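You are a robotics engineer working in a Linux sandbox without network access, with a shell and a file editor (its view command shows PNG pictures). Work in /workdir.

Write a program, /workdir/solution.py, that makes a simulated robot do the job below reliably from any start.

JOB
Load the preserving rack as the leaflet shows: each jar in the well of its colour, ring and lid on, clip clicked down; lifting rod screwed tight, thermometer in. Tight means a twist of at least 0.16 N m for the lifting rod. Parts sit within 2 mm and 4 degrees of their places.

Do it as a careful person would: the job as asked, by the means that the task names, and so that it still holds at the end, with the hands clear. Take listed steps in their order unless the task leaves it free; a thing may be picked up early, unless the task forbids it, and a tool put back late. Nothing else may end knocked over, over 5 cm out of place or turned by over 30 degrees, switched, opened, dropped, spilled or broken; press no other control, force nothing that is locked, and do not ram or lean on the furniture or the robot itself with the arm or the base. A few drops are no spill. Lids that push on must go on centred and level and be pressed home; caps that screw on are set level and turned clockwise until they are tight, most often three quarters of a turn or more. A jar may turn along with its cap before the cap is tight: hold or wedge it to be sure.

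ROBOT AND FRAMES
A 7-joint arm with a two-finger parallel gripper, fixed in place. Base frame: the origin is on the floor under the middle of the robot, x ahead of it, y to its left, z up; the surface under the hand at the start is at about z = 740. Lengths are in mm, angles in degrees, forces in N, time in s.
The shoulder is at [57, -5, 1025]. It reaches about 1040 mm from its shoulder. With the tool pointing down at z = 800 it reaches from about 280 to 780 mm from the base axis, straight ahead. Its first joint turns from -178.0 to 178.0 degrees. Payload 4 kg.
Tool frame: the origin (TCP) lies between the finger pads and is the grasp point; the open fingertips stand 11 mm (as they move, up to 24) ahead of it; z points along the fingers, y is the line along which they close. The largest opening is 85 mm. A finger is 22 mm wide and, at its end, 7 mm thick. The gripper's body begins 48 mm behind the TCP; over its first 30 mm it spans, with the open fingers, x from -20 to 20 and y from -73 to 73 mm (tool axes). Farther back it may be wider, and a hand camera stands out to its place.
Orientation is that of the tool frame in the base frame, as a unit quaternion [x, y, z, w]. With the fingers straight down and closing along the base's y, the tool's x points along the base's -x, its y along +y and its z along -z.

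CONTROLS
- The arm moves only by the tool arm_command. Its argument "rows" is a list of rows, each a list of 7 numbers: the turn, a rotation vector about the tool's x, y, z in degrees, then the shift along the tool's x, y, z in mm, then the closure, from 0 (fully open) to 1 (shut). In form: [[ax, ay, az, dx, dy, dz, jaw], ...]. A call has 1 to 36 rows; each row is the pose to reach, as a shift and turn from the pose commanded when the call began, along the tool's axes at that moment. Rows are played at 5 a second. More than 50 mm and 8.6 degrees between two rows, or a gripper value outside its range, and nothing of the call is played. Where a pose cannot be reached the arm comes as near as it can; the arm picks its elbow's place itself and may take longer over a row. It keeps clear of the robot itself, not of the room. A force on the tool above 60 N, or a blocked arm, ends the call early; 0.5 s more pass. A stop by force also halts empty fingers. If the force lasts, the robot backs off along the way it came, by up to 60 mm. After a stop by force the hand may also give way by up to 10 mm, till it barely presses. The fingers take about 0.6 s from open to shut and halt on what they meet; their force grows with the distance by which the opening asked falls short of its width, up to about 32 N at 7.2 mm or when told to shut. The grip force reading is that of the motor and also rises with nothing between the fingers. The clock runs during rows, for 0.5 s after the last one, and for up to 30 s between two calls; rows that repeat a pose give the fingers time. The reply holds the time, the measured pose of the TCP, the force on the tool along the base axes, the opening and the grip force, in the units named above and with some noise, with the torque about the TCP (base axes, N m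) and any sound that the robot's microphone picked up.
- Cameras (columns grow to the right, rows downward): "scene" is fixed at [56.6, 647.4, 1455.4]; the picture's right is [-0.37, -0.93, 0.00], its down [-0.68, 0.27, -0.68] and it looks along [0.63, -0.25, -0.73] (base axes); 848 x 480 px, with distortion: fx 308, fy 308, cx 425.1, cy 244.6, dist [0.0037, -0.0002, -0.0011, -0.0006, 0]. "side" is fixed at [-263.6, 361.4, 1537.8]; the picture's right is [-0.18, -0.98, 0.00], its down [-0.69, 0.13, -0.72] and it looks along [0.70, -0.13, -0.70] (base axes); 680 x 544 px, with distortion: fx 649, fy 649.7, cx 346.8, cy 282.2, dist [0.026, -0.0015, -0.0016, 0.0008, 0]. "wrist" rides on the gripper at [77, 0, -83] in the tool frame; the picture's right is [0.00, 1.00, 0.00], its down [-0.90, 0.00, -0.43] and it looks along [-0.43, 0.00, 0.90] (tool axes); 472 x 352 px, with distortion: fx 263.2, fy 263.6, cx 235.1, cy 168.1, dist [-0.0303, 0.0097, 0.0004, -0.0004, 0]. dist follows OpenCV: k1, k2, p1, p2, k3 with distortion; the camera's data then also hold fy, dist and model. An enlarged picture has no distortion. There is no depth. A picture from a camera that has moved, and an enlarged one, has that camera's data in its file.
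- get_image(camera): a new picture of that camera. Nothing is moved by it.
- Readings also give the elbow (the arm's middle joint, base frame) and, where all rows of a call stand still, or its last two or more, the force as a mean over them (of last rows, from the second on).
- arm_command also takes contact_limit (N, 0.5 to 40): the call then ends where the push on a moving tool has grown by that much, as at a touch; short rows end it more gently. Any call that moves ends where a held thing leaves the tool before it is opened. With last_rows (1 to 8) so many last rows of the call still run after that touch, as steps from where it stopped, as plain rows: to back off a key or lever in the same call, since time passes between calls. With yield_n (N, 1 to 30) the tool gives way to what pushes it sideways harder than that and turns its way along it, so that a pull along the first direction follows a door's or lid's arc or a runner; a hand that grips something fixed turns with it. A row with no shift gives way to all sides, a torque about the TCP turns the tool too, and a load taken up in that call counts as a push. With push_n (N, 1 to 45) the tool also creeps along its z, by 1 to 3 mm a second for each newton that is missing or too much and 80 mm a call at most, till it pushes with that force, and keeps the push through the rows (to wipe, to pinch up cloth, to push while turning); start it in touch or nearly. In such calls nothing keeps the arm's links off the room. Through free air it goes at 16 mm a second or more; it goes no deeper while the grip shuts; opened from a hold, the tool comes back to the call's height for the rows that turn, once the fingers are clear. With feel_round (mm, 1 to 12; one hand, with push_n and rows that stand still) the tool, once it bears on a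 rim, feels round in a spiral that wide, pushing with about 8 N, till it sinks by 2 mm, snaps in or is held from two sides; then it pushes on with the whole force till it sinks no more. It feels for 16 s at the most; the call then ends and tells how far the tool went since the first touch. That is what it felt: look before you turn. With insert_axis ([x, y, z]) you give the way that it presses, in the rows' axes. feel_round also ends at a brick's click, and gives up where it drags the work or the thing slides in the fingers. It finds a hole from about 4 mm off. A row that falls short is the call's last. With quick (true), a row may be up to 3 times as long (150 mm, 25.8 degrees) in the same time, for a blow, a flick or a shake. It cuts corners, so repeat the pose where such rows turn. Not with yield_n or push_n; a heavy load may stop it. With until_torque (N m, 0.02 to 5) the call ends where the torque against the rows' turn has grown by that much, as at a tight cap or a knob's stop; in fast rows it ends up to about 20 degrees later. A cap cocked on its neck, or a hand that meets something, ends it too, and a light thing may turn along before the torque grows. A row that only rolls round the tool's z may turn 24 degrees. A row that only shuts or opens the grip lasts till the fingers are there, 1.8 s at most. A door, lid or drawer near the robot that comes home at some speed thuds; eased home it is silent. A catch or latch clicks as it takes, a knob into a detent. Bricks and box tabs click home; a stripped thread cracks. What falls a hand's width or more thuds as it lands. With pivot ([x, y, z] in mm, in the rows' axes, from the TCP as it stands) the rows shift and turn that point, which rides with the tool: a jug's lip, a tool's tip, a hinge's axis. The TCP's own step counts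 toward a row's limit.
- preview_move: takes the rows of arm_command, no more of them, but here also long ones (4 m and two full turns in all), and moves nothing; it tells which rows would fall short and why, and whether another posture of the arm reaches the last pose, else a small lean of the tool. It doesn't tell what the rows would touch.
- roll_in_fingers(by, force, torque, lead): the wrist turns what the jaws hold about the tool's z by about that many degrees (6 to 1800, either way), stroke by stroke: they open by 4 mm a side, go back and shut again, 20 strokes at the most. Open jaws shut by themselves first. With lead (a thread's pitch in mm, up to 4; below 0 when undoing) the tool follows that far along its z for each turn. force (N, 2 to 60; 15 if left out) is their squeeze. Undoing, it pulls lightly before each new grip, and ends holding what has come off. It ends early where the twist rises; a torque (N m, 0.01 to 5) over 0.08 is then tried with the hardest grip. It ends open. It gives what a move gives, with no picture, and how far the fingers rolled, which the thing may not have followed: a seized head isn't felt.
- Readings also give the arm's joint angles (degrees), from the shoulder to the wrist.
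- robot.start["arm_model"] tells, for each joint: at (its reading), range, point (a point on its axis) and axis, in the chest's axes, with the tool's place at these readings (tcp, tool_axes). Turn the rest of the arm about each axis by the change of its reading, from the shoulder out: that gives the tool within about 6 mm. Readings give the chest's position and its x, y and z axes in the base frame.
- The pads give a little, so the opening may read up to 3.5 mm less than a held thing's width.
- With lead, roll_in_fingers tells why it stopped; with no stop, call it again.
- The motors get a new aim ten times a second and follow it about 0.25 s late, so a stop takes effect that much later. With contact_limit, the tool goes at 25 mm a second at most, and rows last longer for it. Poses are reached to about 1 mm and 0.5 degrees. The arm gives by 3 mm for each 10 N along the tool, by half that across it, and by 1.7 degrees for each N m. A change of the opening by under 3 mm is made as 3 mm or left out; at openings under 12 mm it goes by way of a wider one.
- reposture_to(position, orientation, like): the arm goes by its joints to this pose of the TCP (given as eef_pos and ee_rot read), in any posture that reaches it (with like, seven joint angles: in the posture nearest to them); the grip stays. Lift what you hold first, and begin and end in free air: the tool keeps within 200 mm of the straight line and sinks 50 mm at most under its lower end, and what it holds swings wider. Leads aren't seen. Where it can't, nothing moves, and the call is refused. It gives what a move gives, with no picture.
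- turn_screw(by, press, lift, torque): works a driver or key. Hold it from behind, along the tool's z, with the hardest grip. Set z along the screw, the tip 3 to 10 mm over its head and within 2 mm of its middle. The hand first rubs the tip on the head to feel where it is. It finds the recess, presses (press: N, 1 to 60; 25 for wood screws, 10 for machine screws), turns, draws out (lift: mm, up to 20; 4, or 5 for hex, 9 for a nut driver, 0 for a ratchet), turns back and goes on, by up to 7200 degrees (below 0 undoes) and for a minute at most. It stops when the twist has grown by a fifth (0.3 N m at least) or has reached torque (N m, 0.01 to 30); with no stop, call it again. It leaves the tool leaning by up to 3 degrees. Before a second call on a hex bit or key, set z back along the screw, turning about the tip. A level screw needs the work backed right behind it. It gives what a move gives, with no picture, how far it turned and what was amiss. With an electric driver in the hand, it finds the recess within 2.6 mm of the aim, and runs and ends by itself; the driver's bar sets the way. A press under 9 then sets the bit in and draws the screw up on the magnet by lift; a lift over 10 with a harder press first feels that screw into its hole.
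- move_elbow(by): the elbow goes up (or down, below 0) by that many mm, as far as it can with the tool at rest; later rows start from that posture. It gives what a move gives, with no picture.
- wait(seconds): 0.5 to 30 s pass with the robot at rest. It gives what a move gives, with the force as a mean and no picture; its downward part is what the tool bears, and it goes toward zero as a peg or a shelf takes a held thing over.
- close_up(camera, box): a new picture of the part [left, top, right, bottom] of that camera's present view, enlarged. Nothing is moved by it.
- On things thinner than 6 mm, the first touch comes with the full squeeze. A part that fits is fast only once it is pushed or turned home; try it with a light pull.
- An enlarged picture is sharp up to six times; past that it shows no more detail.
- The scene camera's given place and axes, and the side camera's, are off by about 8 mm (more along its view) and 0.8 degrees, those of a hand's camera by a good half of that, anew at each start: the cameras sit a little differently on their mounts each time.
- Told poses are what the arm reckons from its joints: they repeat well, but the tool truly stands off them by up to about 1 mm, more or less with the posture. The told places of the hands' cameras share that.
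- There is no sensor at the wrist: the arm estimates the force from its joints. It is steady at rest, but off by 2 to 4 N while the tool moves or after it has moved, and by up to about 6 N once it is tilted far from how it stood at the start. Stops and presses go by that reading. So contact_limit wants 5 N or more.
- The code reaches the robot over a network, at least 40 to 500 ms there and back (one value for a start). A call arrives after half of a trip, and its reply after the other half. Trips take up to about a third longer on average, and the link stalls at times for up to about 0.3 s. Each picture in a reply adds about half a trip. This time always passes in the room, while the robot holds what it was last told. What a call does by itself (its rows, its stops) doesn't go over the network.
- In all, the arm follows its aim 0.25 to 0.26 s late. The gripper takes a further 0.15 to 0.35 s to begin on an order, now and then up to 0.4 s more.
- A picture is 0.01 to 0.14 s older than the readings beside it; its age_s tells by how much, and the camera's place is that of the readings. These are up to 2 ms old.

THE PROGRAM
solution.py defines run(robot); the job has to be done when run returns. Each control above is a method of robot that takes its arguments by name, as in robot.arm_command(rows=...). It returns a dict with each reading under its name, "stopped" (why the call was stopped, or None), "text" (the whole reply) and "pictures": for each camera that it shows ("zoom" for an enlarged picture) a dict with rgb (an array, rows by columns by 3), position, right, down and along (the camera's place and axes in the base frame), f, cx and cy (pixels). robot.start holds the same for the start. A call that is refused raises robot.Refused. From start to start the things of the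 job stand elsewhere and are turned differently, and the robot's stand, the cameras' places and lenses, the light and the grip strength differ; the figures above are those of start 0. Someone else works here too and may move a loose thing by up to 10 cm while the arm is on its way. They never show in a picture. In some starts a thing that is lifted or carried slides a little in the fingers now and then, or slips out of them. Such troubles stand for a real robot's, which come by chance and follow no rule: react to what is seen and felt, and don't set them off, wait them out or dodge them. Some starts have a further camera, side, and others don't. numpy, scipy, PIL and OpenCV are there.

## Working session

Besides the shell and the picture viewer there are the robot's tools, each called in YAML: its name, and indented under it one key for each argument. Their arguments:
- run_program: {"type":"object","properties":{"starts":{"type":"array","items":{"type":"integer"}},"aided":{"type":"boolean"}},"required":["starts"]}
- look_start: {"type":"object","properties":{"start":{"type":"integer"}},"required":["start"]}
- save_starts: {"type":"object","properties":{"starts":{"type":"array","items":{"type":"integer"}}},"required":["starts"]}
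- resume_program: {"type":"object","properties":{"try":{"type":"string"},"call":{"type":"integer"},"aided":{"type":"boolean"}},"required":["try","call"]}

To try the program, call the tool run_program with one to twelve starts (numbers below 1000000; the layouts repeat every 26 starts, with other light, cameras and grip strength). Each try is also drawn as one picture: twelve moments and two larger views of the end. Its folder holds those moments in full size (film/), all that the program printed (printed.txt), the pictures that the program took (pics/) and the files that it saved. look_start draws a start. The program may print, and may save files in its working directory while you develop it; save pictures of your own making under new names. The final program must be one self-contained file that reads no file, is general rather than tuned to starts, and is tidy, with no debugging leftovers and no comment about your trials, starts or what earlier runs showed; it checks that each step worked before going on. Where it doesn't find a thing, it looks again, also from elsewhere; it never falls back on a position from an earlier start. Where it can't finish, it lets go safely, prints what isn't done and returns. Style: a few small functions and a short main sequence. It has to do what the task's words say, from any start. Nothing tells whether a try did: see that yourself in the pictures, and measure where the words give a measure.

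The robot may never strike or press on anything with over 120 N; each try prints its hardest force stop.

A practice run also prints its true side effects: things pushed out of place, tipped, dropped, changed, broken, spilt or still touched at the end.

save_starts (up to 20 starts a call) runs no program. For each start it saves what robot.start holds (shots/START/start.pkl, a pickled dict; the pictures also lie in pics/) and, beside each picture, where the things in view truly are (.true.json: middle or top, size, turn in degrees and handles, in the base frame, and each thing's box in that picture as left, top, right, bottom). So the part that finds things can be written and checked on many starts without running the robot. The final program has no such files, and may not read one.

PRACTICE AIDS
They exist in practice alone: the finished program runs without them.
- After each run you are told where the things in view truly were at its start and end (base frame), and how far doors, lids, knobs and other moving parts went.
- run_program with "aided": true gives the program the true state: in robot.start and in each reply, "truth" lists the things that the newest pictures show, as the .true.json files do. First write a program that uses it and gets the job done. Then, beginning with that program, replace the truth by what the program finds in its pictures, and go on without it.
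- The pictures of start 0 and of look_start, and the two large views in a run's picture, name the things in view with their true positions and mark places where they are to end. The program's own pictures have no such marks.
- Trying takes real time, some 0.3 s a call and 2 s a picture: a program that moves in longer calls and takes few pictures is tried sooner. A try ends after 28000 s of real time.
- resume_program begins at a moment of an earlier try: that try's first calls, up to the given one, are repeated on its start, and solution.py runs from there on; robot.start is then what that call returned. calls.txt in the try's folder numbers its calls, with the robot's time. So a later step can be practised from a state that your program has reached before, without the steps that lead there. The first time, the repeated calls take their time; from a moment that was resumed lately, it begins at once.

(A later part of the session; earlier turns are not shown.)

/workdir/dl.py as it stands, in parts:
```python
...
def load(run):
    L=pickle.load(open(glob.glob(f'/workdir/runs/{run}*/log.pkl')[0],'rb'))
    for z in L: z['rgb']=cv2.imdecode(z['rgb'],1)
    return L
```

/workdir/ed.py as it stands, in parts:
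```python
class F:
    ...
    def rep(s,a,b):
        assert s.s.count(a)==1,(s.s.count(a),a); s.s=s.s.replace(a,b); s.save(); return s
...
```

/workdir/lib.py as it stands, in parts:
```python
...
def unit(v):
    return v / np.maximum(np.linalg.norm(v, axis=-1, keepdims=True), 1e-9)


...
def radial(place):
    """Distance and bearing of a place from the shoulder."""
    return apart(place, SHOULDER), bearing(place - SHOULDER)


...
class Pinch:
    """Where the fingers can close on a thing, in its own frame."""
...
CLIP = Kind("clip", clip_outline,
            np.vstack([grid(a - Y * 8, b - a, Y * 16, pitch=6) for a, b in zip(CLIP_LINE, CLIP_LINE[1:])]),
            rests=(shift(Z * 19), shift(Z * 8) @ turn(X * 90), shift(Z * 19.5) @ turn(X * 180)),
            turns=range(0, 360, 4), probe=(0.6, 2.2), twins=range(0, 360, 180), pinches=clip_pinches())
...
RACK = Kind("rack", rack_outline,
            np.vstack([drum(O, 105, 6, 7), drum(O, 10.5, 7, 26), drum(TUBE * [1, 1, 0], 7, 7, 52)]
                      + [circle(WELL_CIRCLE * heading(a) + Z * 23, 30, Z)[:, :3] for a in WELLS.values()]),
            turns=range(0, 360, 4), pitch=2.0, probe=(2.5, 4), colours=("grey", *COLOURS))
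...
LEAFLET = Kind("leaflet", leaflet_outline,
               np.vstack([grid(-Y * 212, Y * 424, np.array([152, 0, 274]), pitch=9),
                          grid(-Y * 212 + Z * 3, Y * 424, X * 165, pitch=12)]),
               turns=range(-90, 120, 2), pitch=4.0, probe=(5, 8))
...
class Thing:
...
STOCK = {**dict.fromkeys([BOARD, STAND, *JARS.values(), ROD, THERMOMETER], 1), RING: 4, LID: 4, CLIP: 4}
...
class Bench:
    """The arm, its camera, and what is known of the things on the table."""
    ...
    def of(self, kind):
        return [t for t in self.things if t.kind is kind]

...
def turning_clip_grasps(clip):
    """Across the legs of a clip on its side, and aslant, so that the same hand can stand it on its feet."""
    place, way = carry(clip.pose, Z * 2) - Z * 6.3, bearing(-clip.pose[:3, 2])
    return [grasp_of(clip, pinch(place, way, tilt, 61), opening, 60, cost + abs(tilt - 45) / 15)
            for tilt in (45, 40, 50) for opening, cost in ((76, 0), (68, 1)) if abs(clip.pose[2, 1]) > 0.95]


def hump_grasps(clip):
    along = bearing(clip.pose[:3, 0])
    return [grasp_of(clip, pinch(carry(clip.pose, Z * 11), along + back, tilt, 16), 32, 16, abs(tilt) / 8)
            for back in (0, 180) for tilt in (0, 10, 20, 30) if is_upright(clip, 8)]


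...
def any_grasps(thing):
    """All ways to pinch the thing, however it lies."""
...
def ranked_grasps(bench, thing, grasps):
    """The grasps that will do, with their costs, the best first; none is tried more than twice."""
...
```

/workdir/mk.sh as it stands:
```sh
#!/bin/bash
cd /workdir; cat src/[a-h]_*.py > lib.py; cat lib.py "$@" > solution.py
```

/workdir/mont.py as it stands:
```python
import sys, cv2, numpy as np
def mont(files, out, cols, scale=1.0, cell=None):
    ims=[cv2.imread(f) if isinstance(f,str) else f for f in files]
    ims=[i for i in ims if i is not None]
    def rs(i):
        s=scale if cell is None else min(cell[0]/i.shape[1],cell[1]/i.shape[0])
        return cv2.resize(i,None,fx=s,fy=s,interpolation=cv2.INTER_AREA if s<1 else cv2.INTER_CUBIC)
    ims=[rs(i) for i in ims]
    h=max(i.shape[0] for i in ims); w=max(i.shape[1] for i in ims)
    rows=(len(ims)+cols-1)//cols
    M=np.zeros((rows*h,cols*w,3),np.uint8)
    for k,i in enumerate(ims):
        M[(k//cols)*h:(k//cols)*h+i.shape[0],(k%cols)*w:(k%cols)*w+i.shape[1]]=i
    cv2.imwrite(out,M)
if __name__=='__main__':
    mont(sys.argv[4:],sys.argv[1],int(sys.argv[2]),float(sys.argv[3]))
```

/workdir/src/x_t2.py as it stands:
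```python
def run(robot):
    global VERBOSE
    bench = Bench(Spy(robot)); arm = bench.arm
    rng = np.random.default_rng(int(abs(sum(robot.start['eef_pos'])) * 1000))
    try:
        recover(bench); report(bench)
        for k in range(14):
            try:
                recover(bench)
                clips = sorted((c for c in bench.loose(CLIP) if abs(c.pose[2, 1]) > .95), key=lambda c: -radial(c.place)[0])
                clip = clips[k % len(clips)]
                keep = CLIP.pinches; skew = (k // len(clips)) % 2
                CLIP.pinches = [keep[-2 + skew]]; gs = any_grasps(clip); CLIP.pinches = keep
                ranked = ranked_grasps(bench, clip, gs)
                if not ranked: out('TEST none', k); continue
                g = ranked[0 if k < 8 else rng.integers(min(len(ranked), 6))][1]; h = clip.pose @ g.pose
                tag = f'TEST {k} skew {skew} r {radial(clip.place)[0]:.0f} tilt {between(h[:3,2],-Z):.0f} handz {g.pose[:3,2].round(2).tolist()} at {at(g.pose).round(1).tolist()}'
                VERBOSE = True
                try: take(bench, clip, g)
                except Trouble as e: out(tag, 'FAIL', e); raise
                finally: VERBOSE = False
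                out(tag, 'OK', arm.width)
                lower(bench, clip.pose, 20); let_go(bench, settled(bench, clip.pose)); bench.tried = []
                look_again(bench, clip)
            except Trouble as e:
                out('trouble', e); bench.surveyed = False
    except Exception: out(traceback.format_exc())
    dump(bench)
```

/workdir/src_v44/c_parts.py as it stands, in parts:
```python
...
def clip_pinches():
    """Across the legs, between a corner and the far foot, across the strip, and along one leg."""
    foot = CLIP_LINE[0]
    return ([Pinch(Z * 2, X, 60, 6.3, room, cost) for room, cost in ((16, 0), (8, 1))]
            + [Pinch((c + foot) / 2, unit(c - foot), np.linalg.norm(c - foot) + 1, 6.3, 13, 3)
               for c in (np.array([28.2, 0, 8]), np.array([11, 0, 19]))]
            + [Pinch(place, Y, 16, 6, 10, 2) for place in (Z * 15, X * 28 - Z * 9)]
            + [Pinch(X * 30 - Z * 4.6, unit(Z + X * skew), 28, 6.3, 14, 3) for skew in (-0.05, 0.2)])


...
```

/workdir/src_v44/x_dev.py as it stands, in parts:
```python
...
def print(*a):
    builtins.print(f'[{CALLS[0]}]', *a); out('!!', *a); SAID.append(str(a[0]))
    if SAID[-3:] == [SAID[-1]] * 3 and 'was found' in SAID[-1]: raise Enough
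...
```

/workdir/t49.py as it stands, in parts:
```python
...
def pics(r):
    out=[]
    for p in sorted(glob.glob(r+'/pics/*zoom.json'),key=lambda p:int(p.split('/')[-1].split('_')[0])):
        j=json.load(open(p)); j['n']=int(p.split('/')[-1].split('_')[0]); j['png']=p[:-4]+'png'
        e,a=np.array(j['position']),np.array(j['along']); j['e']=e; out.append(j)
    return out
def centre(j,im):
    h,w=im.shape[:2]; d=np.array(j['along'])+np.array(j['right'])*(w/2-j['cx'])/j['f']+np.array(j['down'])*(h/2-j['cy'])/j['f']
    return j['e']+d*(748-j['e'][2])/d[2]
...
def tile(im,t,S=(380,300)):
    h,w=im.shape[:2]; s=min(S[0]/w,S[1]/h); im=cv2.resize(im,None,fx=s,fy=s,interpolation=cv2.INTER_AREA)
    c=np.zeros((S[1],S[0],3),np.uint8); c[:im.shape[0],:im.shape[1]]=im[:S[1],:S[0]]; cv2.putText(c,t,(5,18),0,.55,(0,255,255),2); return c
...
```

```bash
cd /workdir; cp solution_v44.py solution.py; grep -h "TEST\|Traceback" runs/045_start*/log.txt | cut -c1-170
```

```text
[160] TEST 0 skew 0 r 844 tilt 35 handz [0.57, -0.82, 0.03] at [24.3, 19.4, -4.9] OK 29.3
[176] TEST 1 skew 0 r 738 tilt 0 handz [0.0, -1.0, -0.0] at [30.0, 17.4, -4.6] OK 29.3
[192] TEST 2 skew 0 r 660 tilt 0 handz [-0.0, -1.0, 0.0] at [30.0, 17.4, -4.6] OK 29.3
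[208] TEST 3 skew 0 r 535 tilt 0 handz [-0.0, -1.0, -0.0] at [30.0, 17.4, -4.6] OK 29.3
[224] TEST 4 skew 1 r 844 tilt 20 handz [0.34, -0.94, 0.07] at [-32.9, 19.7, -5.2] OK 28.1
[240] TEST 5 skew 1 r 738 tilt 0 handz [-0.0, -1.0, -0.0] at [30.0, 17.4, -4.6] OK 28.4
[256] TEST 6 skew 1 r 659 tilt 0 handz [0.0, -1.0, -0.0] at [30.0, 17.4, -4.6] OK 28.1
[272] TEST 7 skew 1 r 534 tilt 0 handz [-0.0, -1.0, -0.0] at [-30.0, 17.4, -4.6] OK 28.1
[288] TEST 8 skew 0 r 844 tilt 52 handz [0.79, -0.62, -0.04] at [-41.9, 16.9, -4.0] OK 29.6
[304] TEST 9 skew 0 r 739 tilt 10 handz [-0.17, -0.98, -0.01] at [31.4, 18.9, -4.5] OK 28.7
[320] TEST 10 skew 0 r 659 tilt 20 handz [0.34, -0.94, 0.02] at [27.1, 19.7, -4.7] OK 29.3
[336] TEST 11 skew 0 r 534 tilt 0 handz [0.0, -1.0, -0.0] at [30.0, 17.4, -4.6] OK 29.3
[352] TEST 12 skew 1 r 844 tilt 45 handz [0.69, -0.71, 0.14] at [-38.8, 18.2, -6.4] FAIL the fingers missed the clip
[468] TEST 13 skew 1 r 738 tilt 10 handz [-0.17, -0.98, 0.03] at [31.4, 18.9, -4.9] OK 28.1
[155] TEST none 0
[164] TEST 1 skew 0 r 717 tilt 0 handz [0.0, -1.0, -0.0] at [30.0, 17.4, -4.6] OK 29.3
[180] TEST 2 skew 0 r 692 tilt 10 handz [0.17, -0.98, 0.01] at [28.6, 18.9, -4.7] OK 29.3
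[196] TEST 3 skew 0 r 688 tilt 0 handz [0.0, -1.0, -0.0] at [-30.0, 17.4, -4.6] OK 29.3
[212] TEST 4 skew 1 r 962 tilt 45 handz [-0.69, -0.71, 0.14] at [38.8, 18.2, -6.4] FAIL the fingers missed the clip
[328] TEST 5 skew 1 r 716 tilt 0 handz [-0.0, -1.0, -0.0] at [30.0, 17.4, -4.6] OK 28.1
[451] TEST 6 skew 1 r 690 tilt 0 handz [-0.0, -1.0, -0.0] at [-30.0, 17.4, -4.6] OK 28.1
[467] TEST 7 skew 1 r 686 tilt 0 handz [0.0, -1.0, -0.0] at [30.0, 17.4, -4.6] OK 28.1
[474] TEST none 8
[483] TEST 9 skew 0 r 694 tilt 0 handz [-0.0, -1.0, 0.0] at [30.0, 17.4, -4.6] OK 29.3
[499] TEST 10 skew 0 r 690 tilt 35 handz [0.57, -0.82, 0.03] at [24.3, 19.4, -4.9] OK 29.3
[515] TEST 11 skew 0 r 686 tilt 0 handz [-0.0, -1.0, 0.0] at [30.0, 17.4, -4.6] OK 29.3
[522] TEST none 12
[531] TEST 13 skew 1 r 696 tilt 0 handz [-0.0, -1.0, -0.0] at [-30.0, 17.4, -4.6] OK 28.1
[156] TEST 0 skew 0 r 823 tilt 35 handz [0.57, -0.82, 0.03] at [24.3, 19.4, -4.9] OK 29.0
[163] TEST none 1
[172] TEST 2 skew 0 r 721 tilt 0 handz [0.0, -1.0, -0.0] at [-30.0, 17.4, -4.6] OK 28.7
[188] TEST 3 skew 0 r 666 tilt 0 handz [0.0, -1.0, -0.0] at [-30.0, 17.4, -4.6] OK 29.0
[204] TEST 4 skew 1 r 824 tilt 35 handz [0.56, -0.82, -0.11] at [24.4, 19.4, -3.5] FAIL the fingers missed the clip
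[316] TEST 5 skew 1 r 724 tilt 20 handz [0.34, -0.94, -0.07] at [27.1, 19.7, -4.0] FAIL the fingers missed the clip
[432] TEST 6 skew 1 r 721 tilt 0 handz [-0.0, -1.0, -0.0] at [-30.0, 17.4, -4.6] OK 28.1
[547] TEST 7 skew 1 r 667 tilt 0 handz [0.0, -1.0, 0.0] at [30.0, 17.4, -4.6] OK 28.1
[657] TEST none 8
[666] TEST 9 skew 0 r 750 tilt 0 handz [-0.0, -1.0, -0.0] at [30.0, 17.4, -4.6] OK 29.0
[683] TEST 10 skew 0 r 719 tilt 0 handz [-0.0, -1.0, -0.0] at [30.0, 17.4, -4.6] OK 28.7
[694] TEST 11 skew 0 r 690 tilt 0 handz [-0.0, -1.0, -0.0] at [-30.0, 17.4, -4.6] FAIL no room for the hand at the clip
[805] TEST none 12
[814] TEST 13 skew 1 r 750 tilt 45 handz [-0.69, -0.71, 0.14] at [38.8, 18.2, -6.4] OK 3.3
[172] TEST 0 skew 0 r 804 tilt 35 handz [-0.57, -0.82, 0.03] at [-24.3, 19.4, -4.9] OK 29.0
[188] TEST 1 skew 0 r 747 tilt 20 handz [0.34, -0.94, 0.02] at [27.1, 19.7, -4.7] OK 29.0
[204] TEST 2 skew 0 r 522 tilt 0 handz [-0.0, -1.0, -0.0] at [30.0, 17.4, -4.6] OK 29.0
[220] TEST 3 skew 0 r 268 tilt 0 handz [-0.0, -1.0, -0.0] at [30.0, 17.4, -4.6] OK 29.0
[236] TEST 4 skew 1 r 804 tilt 20 handz [-0.34, -0.94, 0.07] at [32.9, 19.7, -5.2] FAIL the fingers missed the clip
[360] TEST 5 skew 1 r 749 tilt 10 handz [0.17, -0.98, 0.03] at [-31.4, 18.9, -4.9] FAIL the fingers missed the clip
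[484] TEST 6 skew 1 r 520 tilt 0 handz [-0.0, -1.0, 0.0] at [-30.0, 17.4, -4.6] OK 28.0
[500] TEST 7 skew 1 r 269 tilt 0 handz [0.0, -1.0, -0.0] at [30.0, 17.4, -4.6] OK 28.0
[626] TEST none 8
[635] TEST 9 skew 0 r 761 tilt 10 handz [0.17, -0.98, -0.01] at [-31.4, 18.9, -4.5] OK 28.7
[651] TEST 10 skew 0 r 520 tilt 10 handz [-0.17, -0.98, 0.01] at [-28.6, 18.9, -4.7] OK 29.0
[667] TEST 11 skew 0 r 272 tilt 20 handz [0.34, -0.94, 0.02] at [27.1, 19.7, -4.7] OK 29.0
[683] TEST 12 skew 1 r 811 tilt 45 handz [-0.69, -0.71, 0.14] at [38.8, 18.2, -6.4] FAIL the fingers missed the clip
[807] TEST 13 skew 1 r 759 tilt 35 handz [0.56, -0.82, -0.11] at [24.4, 19.4, -3.5] FAIL the fingers missed the clip
```

```bash
cd /workdir; ./mk.sh; cat > t50.py <<'E'
"which pinches reach each clip, with only fixtures, sticks and other clips around"
import sys,glob,pickle,lib
from lib import *
KINDS = {k.name: k for k in (*STOCK, RACK, LEAFLET)}
seen={}
for d in sorted(glob.glob('runs/04[012]_start*')+glob.glob('runs/038_start*'))[::-1]:
    n=int(d.split('start')[1])%26
    try: s=pickle.load(open(d+'/states.pkl','rb'))[0]
    except Exception: continue
    seen.setdefault(n,s)
base=CLIP.pinches[:-2]; names=['legs16','legs8','corner','hump-foot','strip1','strip2']
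var={f'L{k}':Pinch(X*x-Z*4.6,unit(Z+X*k),28,6.3,14,3) for k,x in ((-.05,30),(.2,30),(.08,30),(-.2,32))}
for n in sorted(seen):
    s=seen[n]; b=Bench.__new__(Bench); b.tried=[]; b.table=s['table']
    b.things=[Thing(KINDS[k],p) for k,p,_ in s['things'] if k not in('lid','ring') and 'jar' not in k]
    for c in b.of(CLIP):
        def best(gs):
            r=ranked_grasps(b,c,gs); return r[0][0] if r else np.inf
        t=best(turning_clip_grasps(c)+hump_grasps(c))
        if t<3: continue
        row={}
        for k,p in [*zip(names,base),*var.items()]:
            CLIP.pinches=[p]; row[k]=best(any_grasps(c))
        print(n,f'r {radial(c.place)[0]:.0f} turn {t:.1f}',' '.join(f'{k}={v:.1f}' for k,v in row.items() if v<np.inf))
print(sorted(set(range(26))-set(seen)))
E
python t50.py
```

```text
0 r 743 turn inf legs16=1.1 legs8=1.7 corner=3.7 hump-foot=4.3 L-0.05=4.2 L0.2=3.7 L0.08=3.7 L-0.2=4.3
0 r 637 turn inf legs16=0.1 legs8=1.1 corner=3.2 hump-foot=3.2 L-0.05=3.2 L0.2=3.2 L0.08=3.3 L-0.2=3.3
0 r 676 turn inf legs16=0.2 legs8=1.2 corner=3.1 hump-foot=3.1 L-0.05=3.1 L0.2=3.1 L0.08=3.1 L-0.2=3.1
1 r 344 turn inf legs16=0.3 legs8=1.3 corner=3.3 hump-foot=3.3 L-0.05=3.4 L0.2=3.4 L0.08=3.4 L-0.2=3.5
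1 r 669 turn inf legs16=2.3 legs8=3.2 corner=4.6 hump-foot=5.2 L-0.05=3.4 L0.2=3.6 L0.08=3.4 L-0.2=3.5
2 r 688 turn inf legs16=0.1 legs8=1.1 corner=3.0 hump-foot=3.0 L-0.05=3.2 L0.2=3.2 L0.08=3.2 L-0.2=3.2
2 r 616 turn 4.0 legs16=0.0 legs8=1.0 corner=3.0 hump-foot=3.1 L-0.05=3.3 L0.2=3.2 L0.08=3.3 L-0.2=3.3
2 r 697 turn inf legs16=0.3 legs8=1.3 corner=3.3 hump-foot=3.3 L-0.05=3.6 L0.2=3.6 L0.08=3.6 L-0.2=3.5
3 r 797 turn 4.1 legs16=2.2 legs8=3.2 strip1=4.0 strip2=4.0
3 r 753 turn inf legs16=0.6 legs8=1.6 corner=3.5 hump-foot=3.6 L-0.05=5.1 L0.2=4.3 L0.08=4.3 L-0.2=4.3
3 r 592 turn inf legs16=0.2 legs8=1.2 corner=3.1 hump-foot=3.0 L-0.05=3.2 L0.2=3.1 L0.08=3.2 L-0.2=3.2
4 r 962 turn inf L0.2=5.9
4 r 717 turn inf legs16=0.7 legs8=1.7 corner=3.8 hump-foot=3.6 L-0.05=3.2 L0.2=3.1 L0.08=3.1 L-0.2=3.2
4 r 692 turn inf legs16=0.1 legs8=1.1 corner=3.5 hump-foot=3.0 L-0.05=4.7 L0.2=4.6 L0.08=4.6 L-0.2=4.9
5 r 629 turn inf legs16=0.0 legs8=1.0 corner=3.1 hump-foot=3.1 L-0.05=3.3 L0.2=3.3 L0.08=3.3 L-0.2=3.3
5 r 410 turn inf legs16=0.0 legs8=1.0 corner=3.1 hump-foot=3.1 L-0.05=3.3 L0.2=3.2 L0.08=3.3 L-0.2=3.3
5 r 692 turn inf legs16=0.1 legs8=1.1 corner=3.0 hump-foot=3.1 L-0.05=3.2 L0.2=3.2 L0.08=3.3 L-0.2=3.2
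6 r 948 turn inf 
7 r 782 turn 4.0 legs16=1.1 legs8=2.1 corner=4.0 hump-foot=4.6 L-0.05=6.8 L0.2=5.0 L0.08=5.1 L-0.2=8.0
7 r 509 turn inf legs16=2.4 legs8=2.4 corner=3.3 hump-foot=5.6 L-0.05=3.1 L0.2=3.0 L0.08=3.0 L-0.2=3.1
7 r 435 turn 5.9 legs16=1.5 legs8=1.1 corner=3.0 hump-foot=3.0 L-0.05=3.2 L0.2=3.3 L0.08=3.2 L-0.2=3.2
7 r 567 turn inf corner=3.1 hump-foot=3.1
8 r 970 turn inf L-0.05=6.2 L0.08=7.8 L-0.2=8.0
8 r 652 turn 4.5 legs16=0.0 legs8=1.0 corner=3.1 hump-foot=3.1 L-0.05=3.3 L0.2=3.3 L0.08=3.3 L-0.2=3.3
9 r 805 turn inf L-0.05=4.9 L0.2=5.0 L0.08=4.9 L-0.2=5.7
9 r 516 turn 4.2 legs16=0.1 legs8=1.1 corner=3.0 hump-foot=3.0 L-0.05=3.2 L0.2=3.2 L0.08=3.2 L-0.2=3.2
9 r 269 turn 3.9 legs16=1.2 legs8=2.2 corner=4.5 hump-foot=4.4 L-0.05=4.5 L0.2=4.5 L0.08=4.5 L-0.2=4.4
10 r 284 turn 3.8 legs16=0.9 legs8=1.9 corner=4.1 hump-foot=4.1 L-0.05=4.1 L0.2=4.2 L0.08=4.1 L-0.2=4.1
10 r 605 turn inf legs16=1.0 legs8=1.3 corner=3.1 hump-foot=3.3 L-0.05=3.1 L0.2=3.1 L0.08=3.1 L-0.2=3.2
11 r 666 turn inf legs16=0.2 legs8=1.2 corner=3.1 hump-foot=3.0 L-0.05=3.2 L0.2=3.1 L0.08=3.2 L-0.2=3.1
11 r 806 turn inf hump-foot=5.0 L-0.05=5.0 L0.2=4.1 L0.08=4.0 L-0.2=5.6
12 r 683 turn 4.1 legs16=0.0 legs8=1.0 corner=3.1 hump-foot=3.1 L-0.05=3.3 L0.2=3.3 L0.08=3.3 L-0.2=3.3
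12 r 546 turn 6.4 legs16=0.8 legs8=1.2 corner=3.4 hump-foot=3.2 L-0.05=3.3 L0.2=3.2 L0.08=3.2 L-0.2=3.3
13 r 609 turn inf legs16=0.2 legs8=1.2 corner=3.3 hump-foot=3.3 L-0.05=3.1 L0.2=3.1 L0.08=3.1 L-0.2=3.2
13 r 527 turn 4.5 legs16=2.2 legs8=3.3 corner=5.2 hump-foot=3.3 L-0.05=3.1 L0.2=3.0 L0.08=3.1 L-0.2=3.1
13 r 736 turn 4.7 legs16=0.7 legs8=1.5 corner=3.6 hump-foot=3.6 L0.2=4.4 L0.08=5.6 L-0.2=6.9
14 r 686 turn inf legs16=0.2 legs8=1.2 corner=3.1 hump-foot=3.0 L-0.05=3.2 L0.2=3.1 L0.08=3.1 L-0.2=3.2
14 r 643 turn 4.2 legs16=0.1 legs8=1.1 corner=3.0 hump-foot=3.1 L-0.05=3.2 L0.2=3.2 L0.08=3.2 L-0.2=3.2
14 r 786 turn inf legs16=1.1 legs8=2.1 corner=4.0 hump-foot=4.1 L0.2=6.6 L-0.2=6.3
15 r 693 turn inf legs16=0.5 legs8=1.5 corner=3.1 hump-foot=3.3 L-0.05=3.3 L0.2=3.3 L0.08=3.3 L-0.2=3.3
16 r 896 turn inf hump-foot=9.2
16 r 620 turn inf legs16=0.3 legs8=1.3 corner=3.2 hump-foot=3.1 L-0.05=3.1 L0.2=3.0 L0.08=3.1 L-0.2=3.0
16 r 708 turn inf legs16=0.3 legs8=1.3 corner=3.1 hump-foot=3.3 L-0.05=3.3 L0.2=3.6 L0.08=3.3 L-0.2=3.3
17 r 705 turn inf legs16=0.4 legs8=1.4 corner=3.2 hump-foot=3.3 L-0.05=3.1 L0.2=3.0 L0.08=3.0 L-0.2=3.1
17 r 468 turn inf legs16=0.0 legs8=1.0 corner=3.1 hump-foot=3.1 L-0.05=3.3 L0.2=3.3 L0.08=3.3 L-0.2=3.3
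17 r 296 turn inf legs16=0.9 legs8=1.9 corner=3.7 hump-foot=3.8 L-0.05=3.4 L0.2=3.4 L0.08=3.4 L-0.2=3.4
18 r 724 turn 5.1 legs16=0.5 legs8=1.5 corner=3.6 hump-foot=3.7 L0.2=4.5 L0.08=5.8 L-0.2=7.0
18 r 721 turn inf legs16=0.8 legs8=1.8 corner=3.7 hump-foot=3.6 L-0.05=3.1 L0.2=3.1 L0.08=3.1 L-0.2=3.2
19 r 333 turn inf legs16=0.4 legs8=1.4 corner=3.3 hump-foot=3.3 L-0.05=3.3 L0.2=3.2 L0.08=3.3 L-0.2=3.3
19 r 266 turn inf legs16=1.6 legs8=2.6 corner=4.4 hump-foot=4.4 L-0.05=3.8 L0.2=3.7 L0.08=3.8 L-0.2=3.8
19 r 665 turn 4.3 legs16=0.0 legs8=1.0 corner=3.1 hump-foot=3.2 L-0.05=3.3 L0.2=3.3 L0.08=3.3 L-0.2=3.3
20 r 698 turn inf legs16=1.4 legs8=2.1 corner=3.5 hump-foot=3.3 L-0.05=3.3 L0.2=3.2 L0.08=3.2 L-0.2=3.7
20 r 826 turn inf legs16=2.0 legs8=3.0 corner=6.3 L0.2=7.1 L0.08=7.7
20 r 628 turn 5.4 legs16=0.1 legs8=1.1 corner=3.0 hump-foot=3.2 L-0.05=3.3 L0.2=3.2 L0.08=3.2 L-0.2=3.2
21 r 748 turn inf corner=4.3 hump-foot=3.7 L-0.05=4.1 L0.2=3.6 L0.08=3.6 L-0.2=4.1
21 r 805 turn inf corner=6.6 hump-foot=5.0 L-0.05=5.0 L0.2=4.0 L0.08=4.0 L-0.2=5.7
21 r 268 turn inf legs16=2.5 legs8=3.5 corner=4.5 hump-foot=4.2 L-0.05=3.6 L0.2=4.9 L0.08=3.6 L-0.2=3.6
21 r 522 turn inf legs16=0.1 legs8=1.1 corner=3.0 hump-foot=3.1 L-0.05=3.2 L0.2=3.2 L0.08=3.3 L-0.2=3.2
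22 r 634 turn inf legs16=0.3 legs8=1.3 corner=3.2 hump-foot=3.1 L-0.05=3.1 L0.2=3.0 L0.08=3.0 L-0.2=3.1
23 r 702 turn inf legs16=0.1 legs8=1.1 corner=3.0 hump-foot=3.2 L-0.05=3.2 L0.2=3.2 L0.08=3.2 L-0.2=3.3
23 r 674 turn inf legs16=0.5 legs8=1.5 corner=3.1 hump-foot=3.0 L-0.05=3.2 L0.2=3.1 L0.08=3.1 L-0.2=3.3
24 r 844 turn inf corner=5.0 hump-foot=4.9 L-0.05=5.2 L0.2=4.9 L0.08=5.0 L-0.2=5.7
24 r 536 turn inf legs16=0.2 legs8=1.2 corner=3.1 hump-foot=3.0 L-0.05=3.1 L0.2=3.1 L0.08=3.2 L-0.2=3.1
24 r 739 turn inf legs16=1.3 legs8=2.3 corner=3.7 hump-foot=3.6 L-0.05=3.5 L0.2=3.5 L0.08=3.5 L-0.2=3.5
24 r 660 turn inf legs16=5.1 legs8=4.0 corner=4.1 hump-foot=3.3 L-0.05=3.1 L0.2=3.1 L0.08=3.1 L-0.2=3.5
25 r 686 turn inf legs16=0.2 legs8=1.2 corner=3.1 hump-foot=3.1 L-0.05=3.1 L0.2=3.1 L0.08=3.1 L-0.2=3.2
25 r 564 turn inf legs16=0.1 legs8=1.1 corner=3.0 hump-foot=3.0 L-0.05=3.2 L0.2=3.2 L0.08=3.2 L-0.2=3.2
25 r 653 turn inf legs16=0.1 legs8=1.1 corner=3.0 hump-foot=3.1 L-0.05=3.3 L0.2=3.2 L0.08=3.3 L-0.2=3.2
[]
```

```bash
cd /workdir; cat > t51.py <<'E'
"t51.py RUN from to: low pictures of a try without log"
import sys
from t49 import *
r,a,b=sys.argv[1],int(sys.argv[2]),int(sys.argv[3]); ims=[]
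for j in pics('runs/'+r):
    if a<=j['n']<=b and j['e'][2]<1100:
        im=cv2.imread(j['png']); p=centre(j,im); ims.append(tile(im,f"{j['n']} {p[0]:.0f},{p[1]:.0f}",(270,220)))
mont(ims,'tmp/m.png',7,1); print(len(ims))
E
python t51.py 044_start108 700 1000
```

```text
27
```

View /workdir/tmp/m.png

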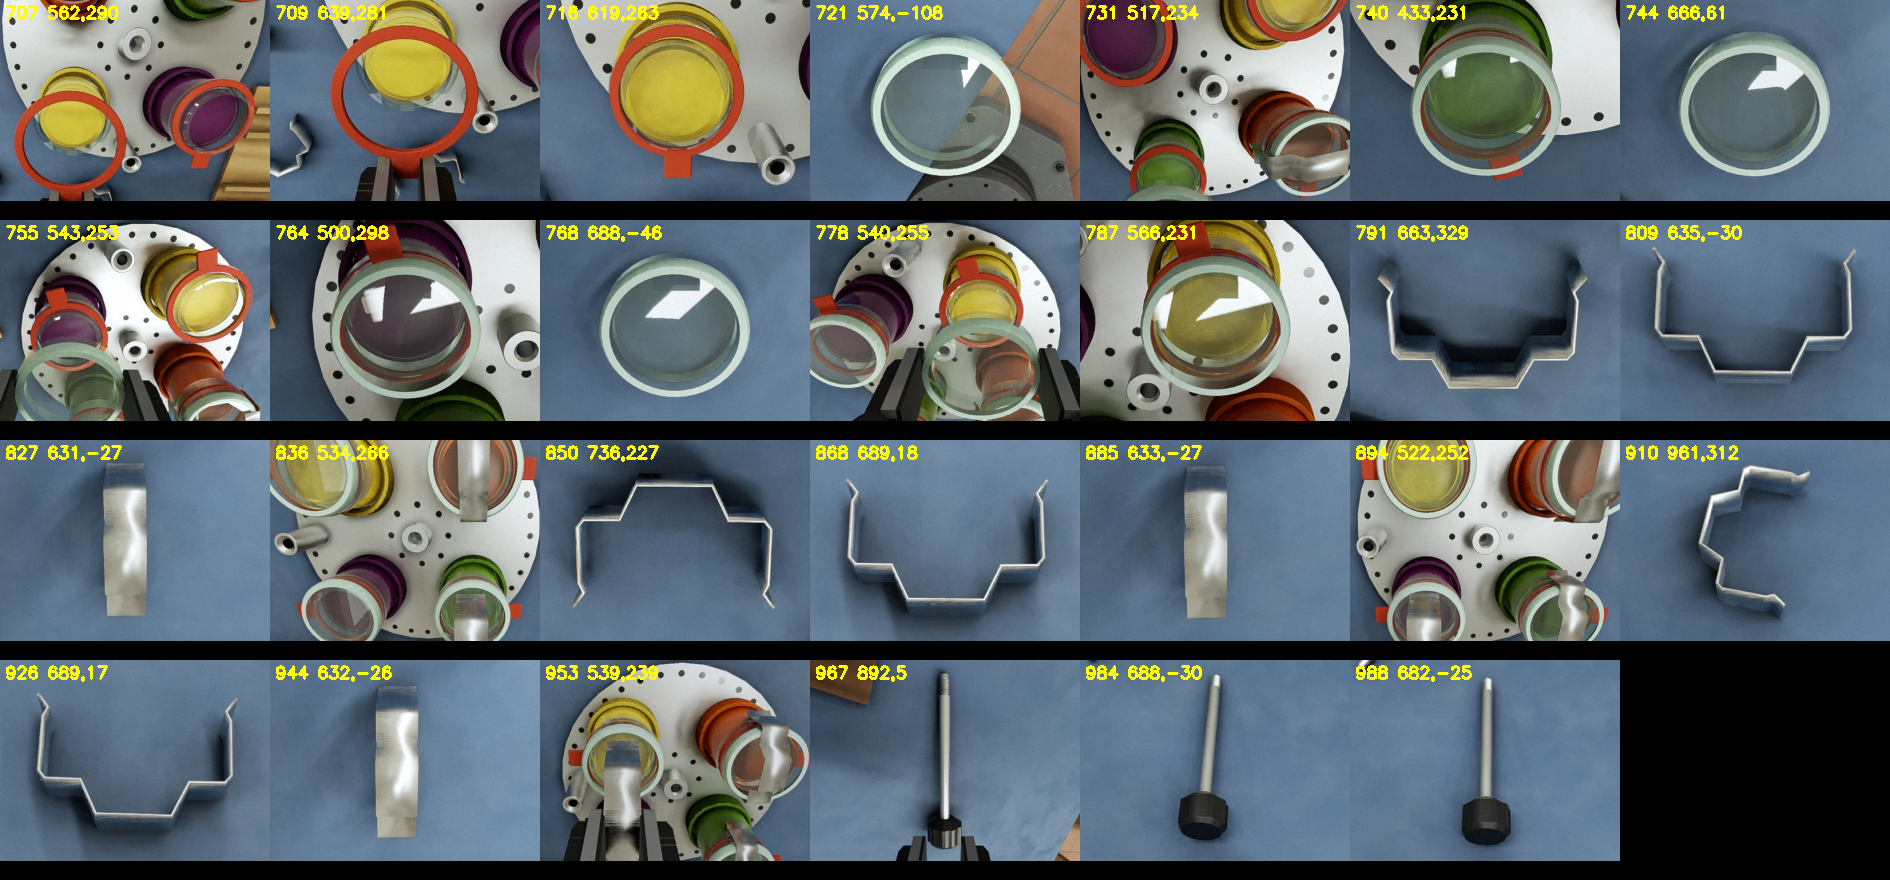

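```bash
cd /workdir; python - <<'E'
from ed import F
F('c_parts.py').rep('''            + [Pinch(X * 30 - Z * 4.6, unit(Z + X * skew), 28, 6.3, 14, 3) for skew in (-0.05, 0.2)])''','''            + [Pinch(X * 30 - Z * 4.6, unit(Z - X * 0.05), 28, 6.3, 14, 3)])''')
E
sed -i 's/keep\[-2 + skew\]/keep[2 + skew]/; s/range(14)/range(16)/; s/0 if k < 8 else rng.integers(min(len(ranked), 6))/0 if k < 4 else rng.integers(min(len(ranked), 8))/' src/x_t2.py
./mk.sh src/x_dev.py src/x_t2.py; python -c "import solution"; python t49.py runs/044_start{100,117,112}
```

```text
runs/044_start100 190 [359.  44. 748.] eye [446.  72. 946.] sweep 206 315
runs/044_start100 683 [ 590. -360.  748.] eye [ 525. -405.  943.] sweep 697 798
runs/044_start100 897 [ 335. -261.  748.] eye [ 285. -322.  943.] sweep 911 1024
runs/044_start100 1148 [ 598. -408.  748.] eye [ 343. -419.  886.] sweep 1163 1267
runs/044_start117 236 [310. 351. 748.] eye [357. 429. 946.] sweep 252 364
runs/044_start117 471 [ 480. -254.  748.] eye [ 486. -194.  949.] sweep 486 596
runs/044_start117 1014 [514. 230. 748.] eye [582. -12. 937.] sweep 1065 1173
runs/044_start117 1235 [ 472. -336.  748.] eye [ 540. -236.  948.] sweep 1249 1357
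runs/044_start117 1381 [537. 128. 748.] eye [511. 305. 951.] sweep 1403 1519
```

View /workdir/tmp/m.png

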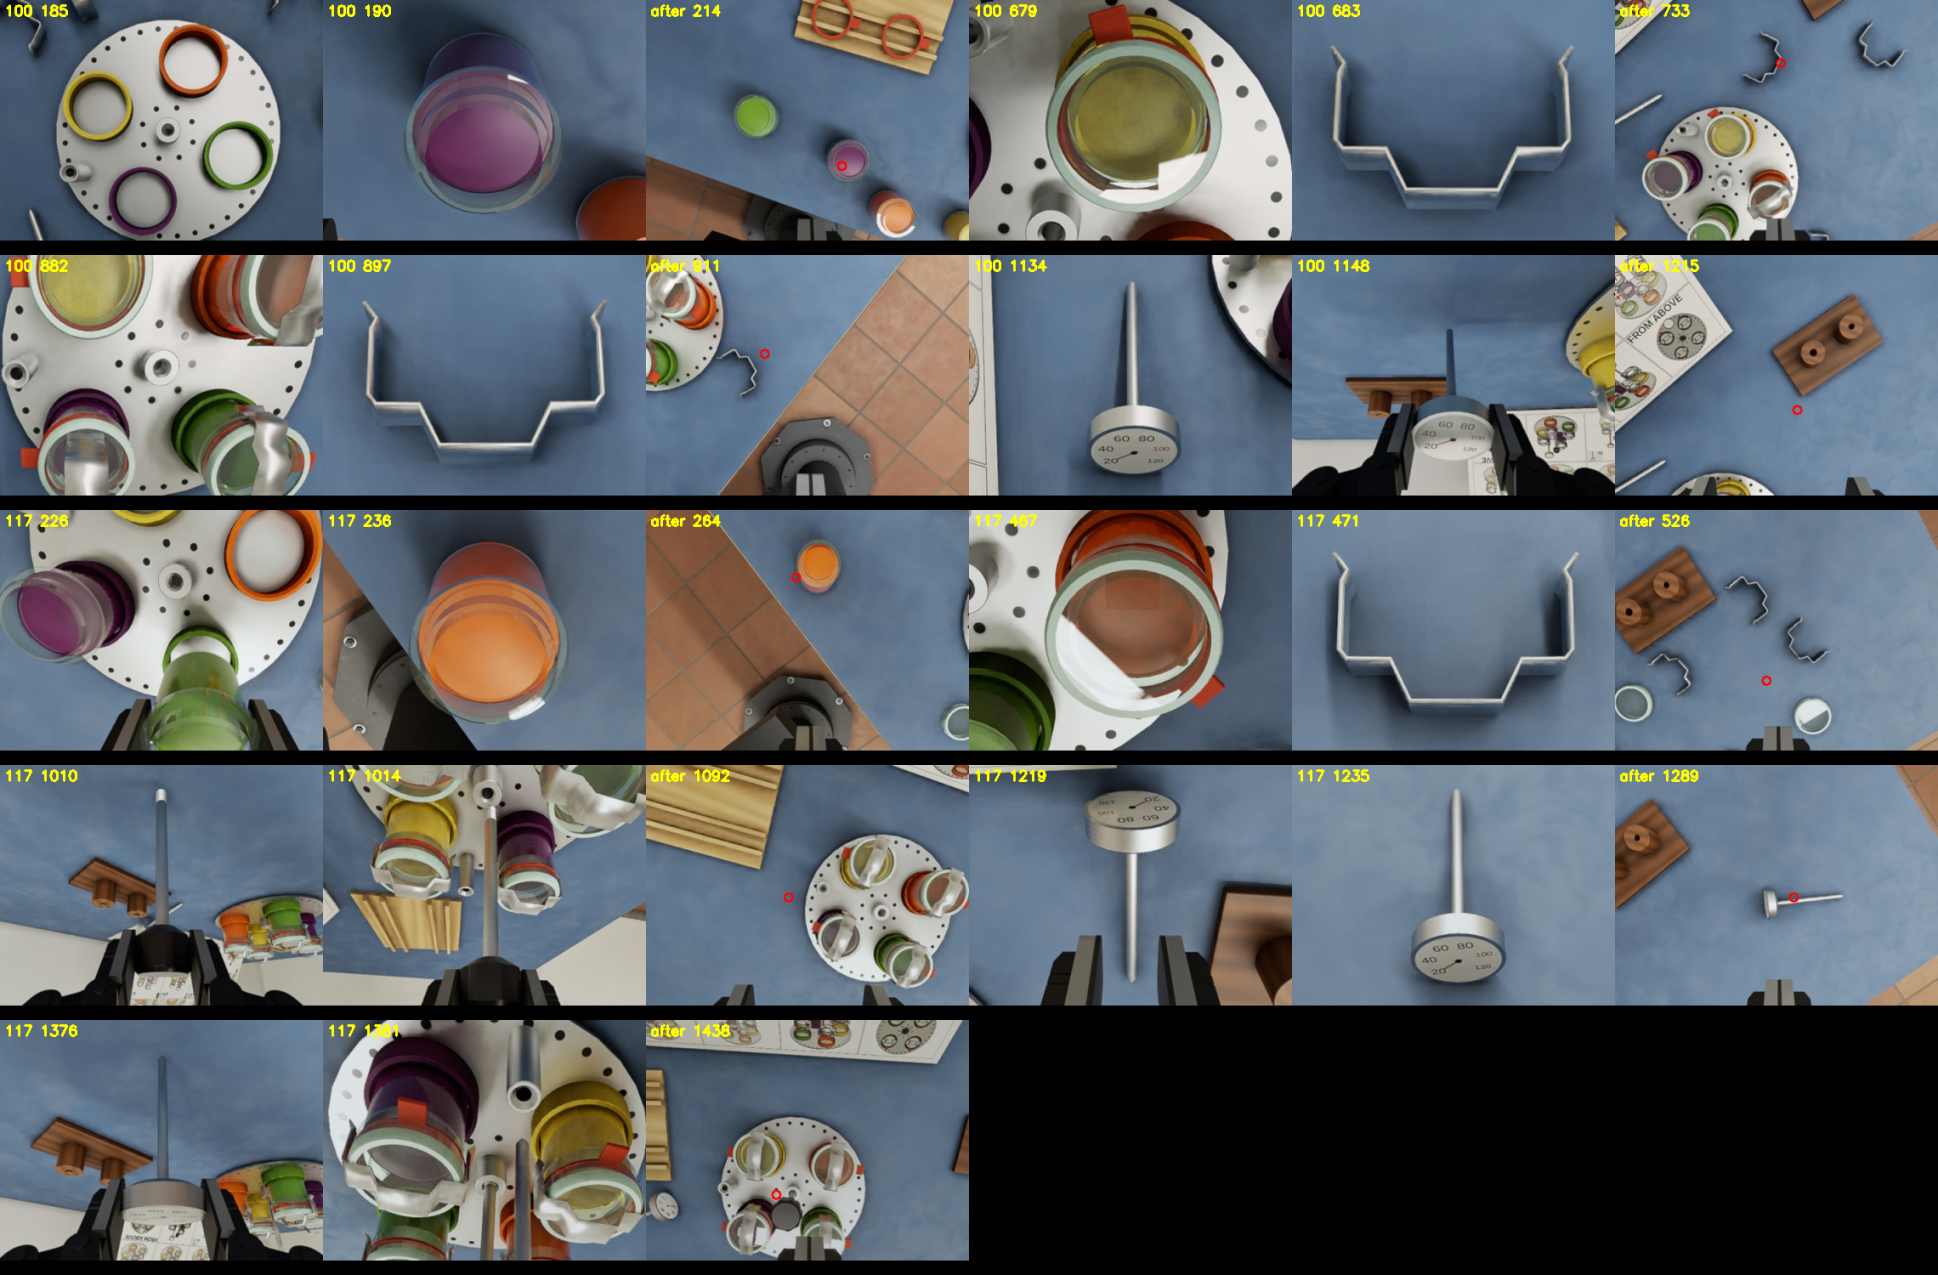

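run_program:
  starts: [99,102,89,94]
  aided: true

```text
start 99: the program ran to its end; ended at 609 s after 435 calls; force stops 0; side effects: none; picture: runs/046_start99/film.png
truly, at the start (base frame, mm): preserving rack middle [535.0, 114.0, 766.0], turned -83.0 degrees; green baby food jar middle [337.0, 91.0, 772.0], turned -77.0 degrees; rubber sealing ring middle [554.0, 394.0, 756.0], turned 4.0 degrees; glass jar lid middle [570.0, -179.0, 746.0], turned 174.0 degrees; orange baby food jar middle [434.0, 441.0, 772.0], turned 174.0 degrees; rubber sealing ring middle [561.0, 300.0, 756.0], turned 4.0 degrees; glass jar lid middle [457.0, -168.0, 746.0], turned 5.0 degrees; yellow baby food jar middle [519.0, 517.0, 772.0], turned 87.0 degrees; rubber sealing ring middle [640.0, 400.0, 756.0], turned 4.0 degrees; glass jar lid middle [545.0, -284.0, 746.0], turned -16.0 degrees; purple baby food jar middle [424.0, 331.0, 772.0], turned 130.0 degrees; rubber sealing ring middle [647.0, 306.0, 756.0], turned 4.0 degrees; glass jar lid middle [376.0, -300.0, 746.0], turned -179.0 degrees; preserving thermometer middle [451.0, -69.0, 752.0], turned -104.0 degrees; spring clip middle [328.0, -17.0, 748.0], turned 3.0 degrees; spring clip middle [578.0, -70.0, 748.0], turned 65.0 degrees
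truly, at the end (base frame, mm): preserving rack middle [535.0, 114.0, 766.0], turned -83.0 degrees; green baby food jar middle [337.0, 91.0, 772.0], turned -77.0 degrees; rubber sealing ring middle [554.0, 394.0, 756.0], turned 4.0 degrees; glass jar lid middle [570.0, -179.0, 746.0], turned 174.0 degrees; orange baby food jar middle [434.0, 441.0, 772.0], turned 174.0 degrees; rubber sealing ring middle [561.0, 300.0, 756.0], turned 4.0 degrees; glass jar lid middle [457.0, -168.0, 746.0], turned 5.0 degrees; yellow baby food jar middle [519.0, 517.0, 772.0], turned 87.0 degrees; rubber sealing ring middle [640.0, 400.0, 756.0], turned 4.0 degrees; glass jar lid middle [545.0, -284.0, 746.0], turned -16.0 degrees; purple baby food jar middle [424.0, 331.0, 772.0], turned 130.0 degrees; rubber sealing ring middle [647.0, 306.0, 756.0], turned 4.0 degrees; glass jar lid middle [376.0, -300.0, 746.0], turned -179.0 degrees; preserving thermometer middle [451.0, -69.0, 752.0], turned -104.0 degrees; spring clip middle [328.0, -17.0, 748.0], turned 2.0 degrees; spring clip middle [576.0, -69.0, 748.0], turned 68.0 degrees

start 102: the program ran to its end; ended at 666 s after 423 calls; force stops 0; side effects: none; picture: runs/046_start102/film.png
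truly, at the start (base frame, mm): preserving rack middle [513.0, 325.0, 766.0], turned 55.0 degrees; green baby food jar middle [132.0, 541.0, 772.0], turned 55.0 degrees; rubber sealing ring middle [265.0, 558.0, 756.0], turned 45.0 degrees; glass jar lid middle [474.0, 105.0, 746.0], turned 169.0 degrees; orange baby food jar middle [214.0, 302.0, 772.0], turned 83.0 degrees; rubber sealing ring middle [333.0, 491.0, 756.0], turned 45.0 degrees; glass jar lid middle [528.0, 44.0, 746.0], turned -132.0 degrees; yellow baby food jar middle [295.0, 410.0, 772.0], turned -157.0 degrees; rubber sealing ring middle [326.0, 619.0, 756.0], turned 45.0 degrees; glass jar lid middle [298.0, 257.0, 746.0], turned -120.0 degrees; purple baby food jar middle [165.0, 424.0, 772.0], turned 118.0 degrees; rubber sealing ring middle [393.0, 551.0, 756.0], turned 45.0 degrees; glass jar lid middle [656.0, 3.0, 746.0], turned 49.0 degrees; preserving thermometer middle [605.0, -66.0, 752.0], turned -142.0 degrees; spring clip middle [580.0, 130.0, 748.0], turned 57.0 degrees; spring clip middle [891.0, 156.0, 748.0], turned 47.0 degrees
truly, at the end (base frame, mm): preserving rack middle [513.0, 325.0, 766.0], turned 55.0 degrees; green baby food jar middle [132.0, 541.0, 772.0], turned 55.0 degrees; rubber sealing ring middle [265.0, 558.0, 756.0], turned 45.0 degrees; glass jar lid middle [474.0, 105.0, 746.0], turned 169.0 degrees; orange baby food jar middle [214.0, 302.0, 772.0], turned 83.0 degrees; rubber sealing ring middle [333.0, 491.0, 756.0], turned 45.0 degrees; glass jar lid middle [528.0, 44.0, 746.0], turned -132.0 degrees; yellow baby food jar middle [295.0, 410.0, 772.0], turned -157.0 degrees; rubber sealing ring middle [326.0, 619.0, 756.0], turned 45.0 degrees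; glass jar lid middle [298.0, 257.0, 746.0], turned -120.0 degrees; purple baby food jar middle [165.0, 424.0, 772.0], turned 118.0 degrees; rubber sealing ring middle [393.0, 551.0, 756.0], turned 45.0 degrees; glass jar lid middle [656.0, 3.0, 746.0], turned 49.0 degrees; preserving thermometer middle [605.0, -66.0, 752.0], turned -142.0 degrees; spring clip middle [580.0, 130.0, 748.0], turned 57.0 degrees; spring clip middle [892.0, 156.0, 748.0], turned 46.0 degrees

start 89: the program ran to its end; ended at 618 s after 406 calls; force stops 0; side effects: none; picture: runs/046_start89/film.png
truly, at the start (base frame, mm): preserving rack middle [434.0, 280.0, 766.0], turned -45.0 degrees; green baby food jar middle [236.0, 308.0, 772.0], turned -51.0 degrees; rubber sealing ring middle [281.0, 568.0, 756.0], turned 41.0 degrees; glass jar lid middle [545.0, 40.0, 746.0], turned -101.0 degrees; orange baby food jar middle [200.0, 397.0, 772.0], turned 3.0 degrees; rubber sealing ring middle [343.0, 496.0, 756.0], turned 41.0 degrees; glass jar lid middle [705.0, -111.0, 746.0], turned 114.0 degrees; yellow baby food jar middle [109.0, 527.0, 772.0], turned -11.0 degrees; rubber sealing ring middle [346.0, 624.0, 756.0], turned 41.0 degrees; glass jar lid middle [522.0, 154.0, 746.0], turned -128.0 degrees; purple baby food jar middle [301.0, 359.0, 772.0], turned -45.0 degrees; rubber sealing ring middle [408.0, 552.0, 756.0], turned 41.0 degrees; glass jar lid middle [780.0, -25.0, 746.0], turned -177.0 degrees; preserving thermometer middle [900.0, 299.0, 752.0], turned 60.0 degrees; spring clip middle [639.0, 12.0, 748.0], turned -153.0 degrees; spring clip middle [667.0, 275.0, 748.0], turned 71.0 degrees
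truly, at the end (base frame, mm): preserving rack middle [434.0, 280.0, 766.0], turned -45.0 degrees; green baby food jar middle [236.0, 308.0, 772.0], turned -51.0 degrees; rubber sealing ring middle [281.0, 568.0, 756.0], turned 41.0 degrees; glass jar lid middle [545.0, 40.0, 746.0], turned -101.0 degrees; orange baby food jar middle [200.0, 397.0, 772.0], turned 3.0 degrees; rubber sealing ring middle [343.0, 496.0, 756.0], turned 41.0 degrees; glass jar lid middle [705.0, -111.0, 746.0], turned 114.0 degrees; yellow baby food jar middle [109.0, 527.0, 772.0], turned -11.0 degrees; rubber sealing ring middle [346.0, 624.0, 756.0], turned 41.0 degrees; glass jar lid middle [522.0, 154.0, 746.0], turned -128.0 degrees; purple baby food jar middle [301.0, 359.0, 772.0], turned -45.0 degrees; rubber sealing ring middle [408.0, 552.0, 756.0], turned 41.0 degrees; glass jar lid middle [780.0, -25.0, 746.0], turned -177.0 degrees; preserving thermometer middle [900.0, 299.0, 752.0], turned 60.0 degrees; spring clip middle [643.0, 13.0, 748.0], turned -153.0 degrees; spring clip middle [669.0, 277.0, 748.0], turned 70.0 degrees

start 94: the program ran to its end; ended at 478 s after 381 calls; force stops 0; side effects: none; picture: runs/046_start94/film.png
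truly, at the start (base frame, mm): preserving rack middle [566.0, 283.0, 766.0], turned -45.0 degrees; green baby food jar middle [393.0, 349.0, 772.0], turned 10.0 degrees; rubber sealing ring middle [382.0, 534.0, 756.0], turned 35.0 degrees; glass jar lid middle [551.0, 74.0, 746.0], turned -17.0 degrees; orange baby food jar middle [354.0, 254.0, 772.0], turned 57.0 degrees; rubber sealing ring middle [437.0, 456.0, 756.0], turned 35.0 degrees; glass jar lid middle [652.0, 134.0, 746.0], turned -135.0 degrees; yellow baby food jar middle [251.0, 400.0, 772.0], turned 102.0 degrees; rubber sealing ring middle [453.0, 583.0, 756.0], turned 35.0 degrees; glass jar lid middle [857.0, 22.0, 746.0], turned 43.0 degrees; purple baby food jar middle [415.0, 195.0, 772.0], turned -154.0 degrees; rubber sealing ring middle [507.0, 505.0, 756.0], turned 35.0 degrees; glass jar lid middle [758.0, 45.0, 746.0], turned 177.0 degrees; preserving thermometer middle [903.0, 234.0, 756.0], turned -109.0 degrees; spring clip middle [794.0, 125.0, 748.0], turned -28.0 degrees; spring clip middle [678.0, -24.0, 748.0], turned 16.0 degrees
truly, at the end (base frame, mm): preserving rack middle [566.0, 283.0, 766.0], turned -45.0 degrees; green baby food jar middle [393.0, 349.0, 772.0], turned 10.0 degrees; rubber sealing ring middle [382.0, 534.0, 756.0], turned 35.0 degrees; glass jar lid middle [551.0, 74.0, 746.0], turned -17.0 degrees; orange baby food jar middle [354.0, 254.0, 772.0], turned 57.0 degrees; rubber sealing ring middle [437.0, 456.0, 756.0], turned 35.0 degrees; glass jar lid middle [652.0, 134.0, 746.0], turned -135.0 degrees; yellow baby food jar middle [251.0, 400.0, 772.0], turned 102.0 degrees; rubber sealing ring middle [453.0, 583.0, 756.0], turned 35.0 degrees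; glass jar lid middle [857.0, 22.0, 746.0], turned 43.0 degrees; purple baby food jar middle [415.0, 195.0, 772.0], turned -154.0 degrees; rubber sealing ring middle [507.0, 505.0, 756.0], turned 35.0 degrees; glass jar lid middle [758.0, 45.0, 746.0], turned 177.0 degrees; preserving thermometer middle [902.0, 234.0, 756.0], turned -109.0 degrees; spring clip middle [796.0, 127.0, 748.0], turned -19.0 degrees; spring clip middle [682.0, -21.0, 748.0], turned 18.0 degrees
```

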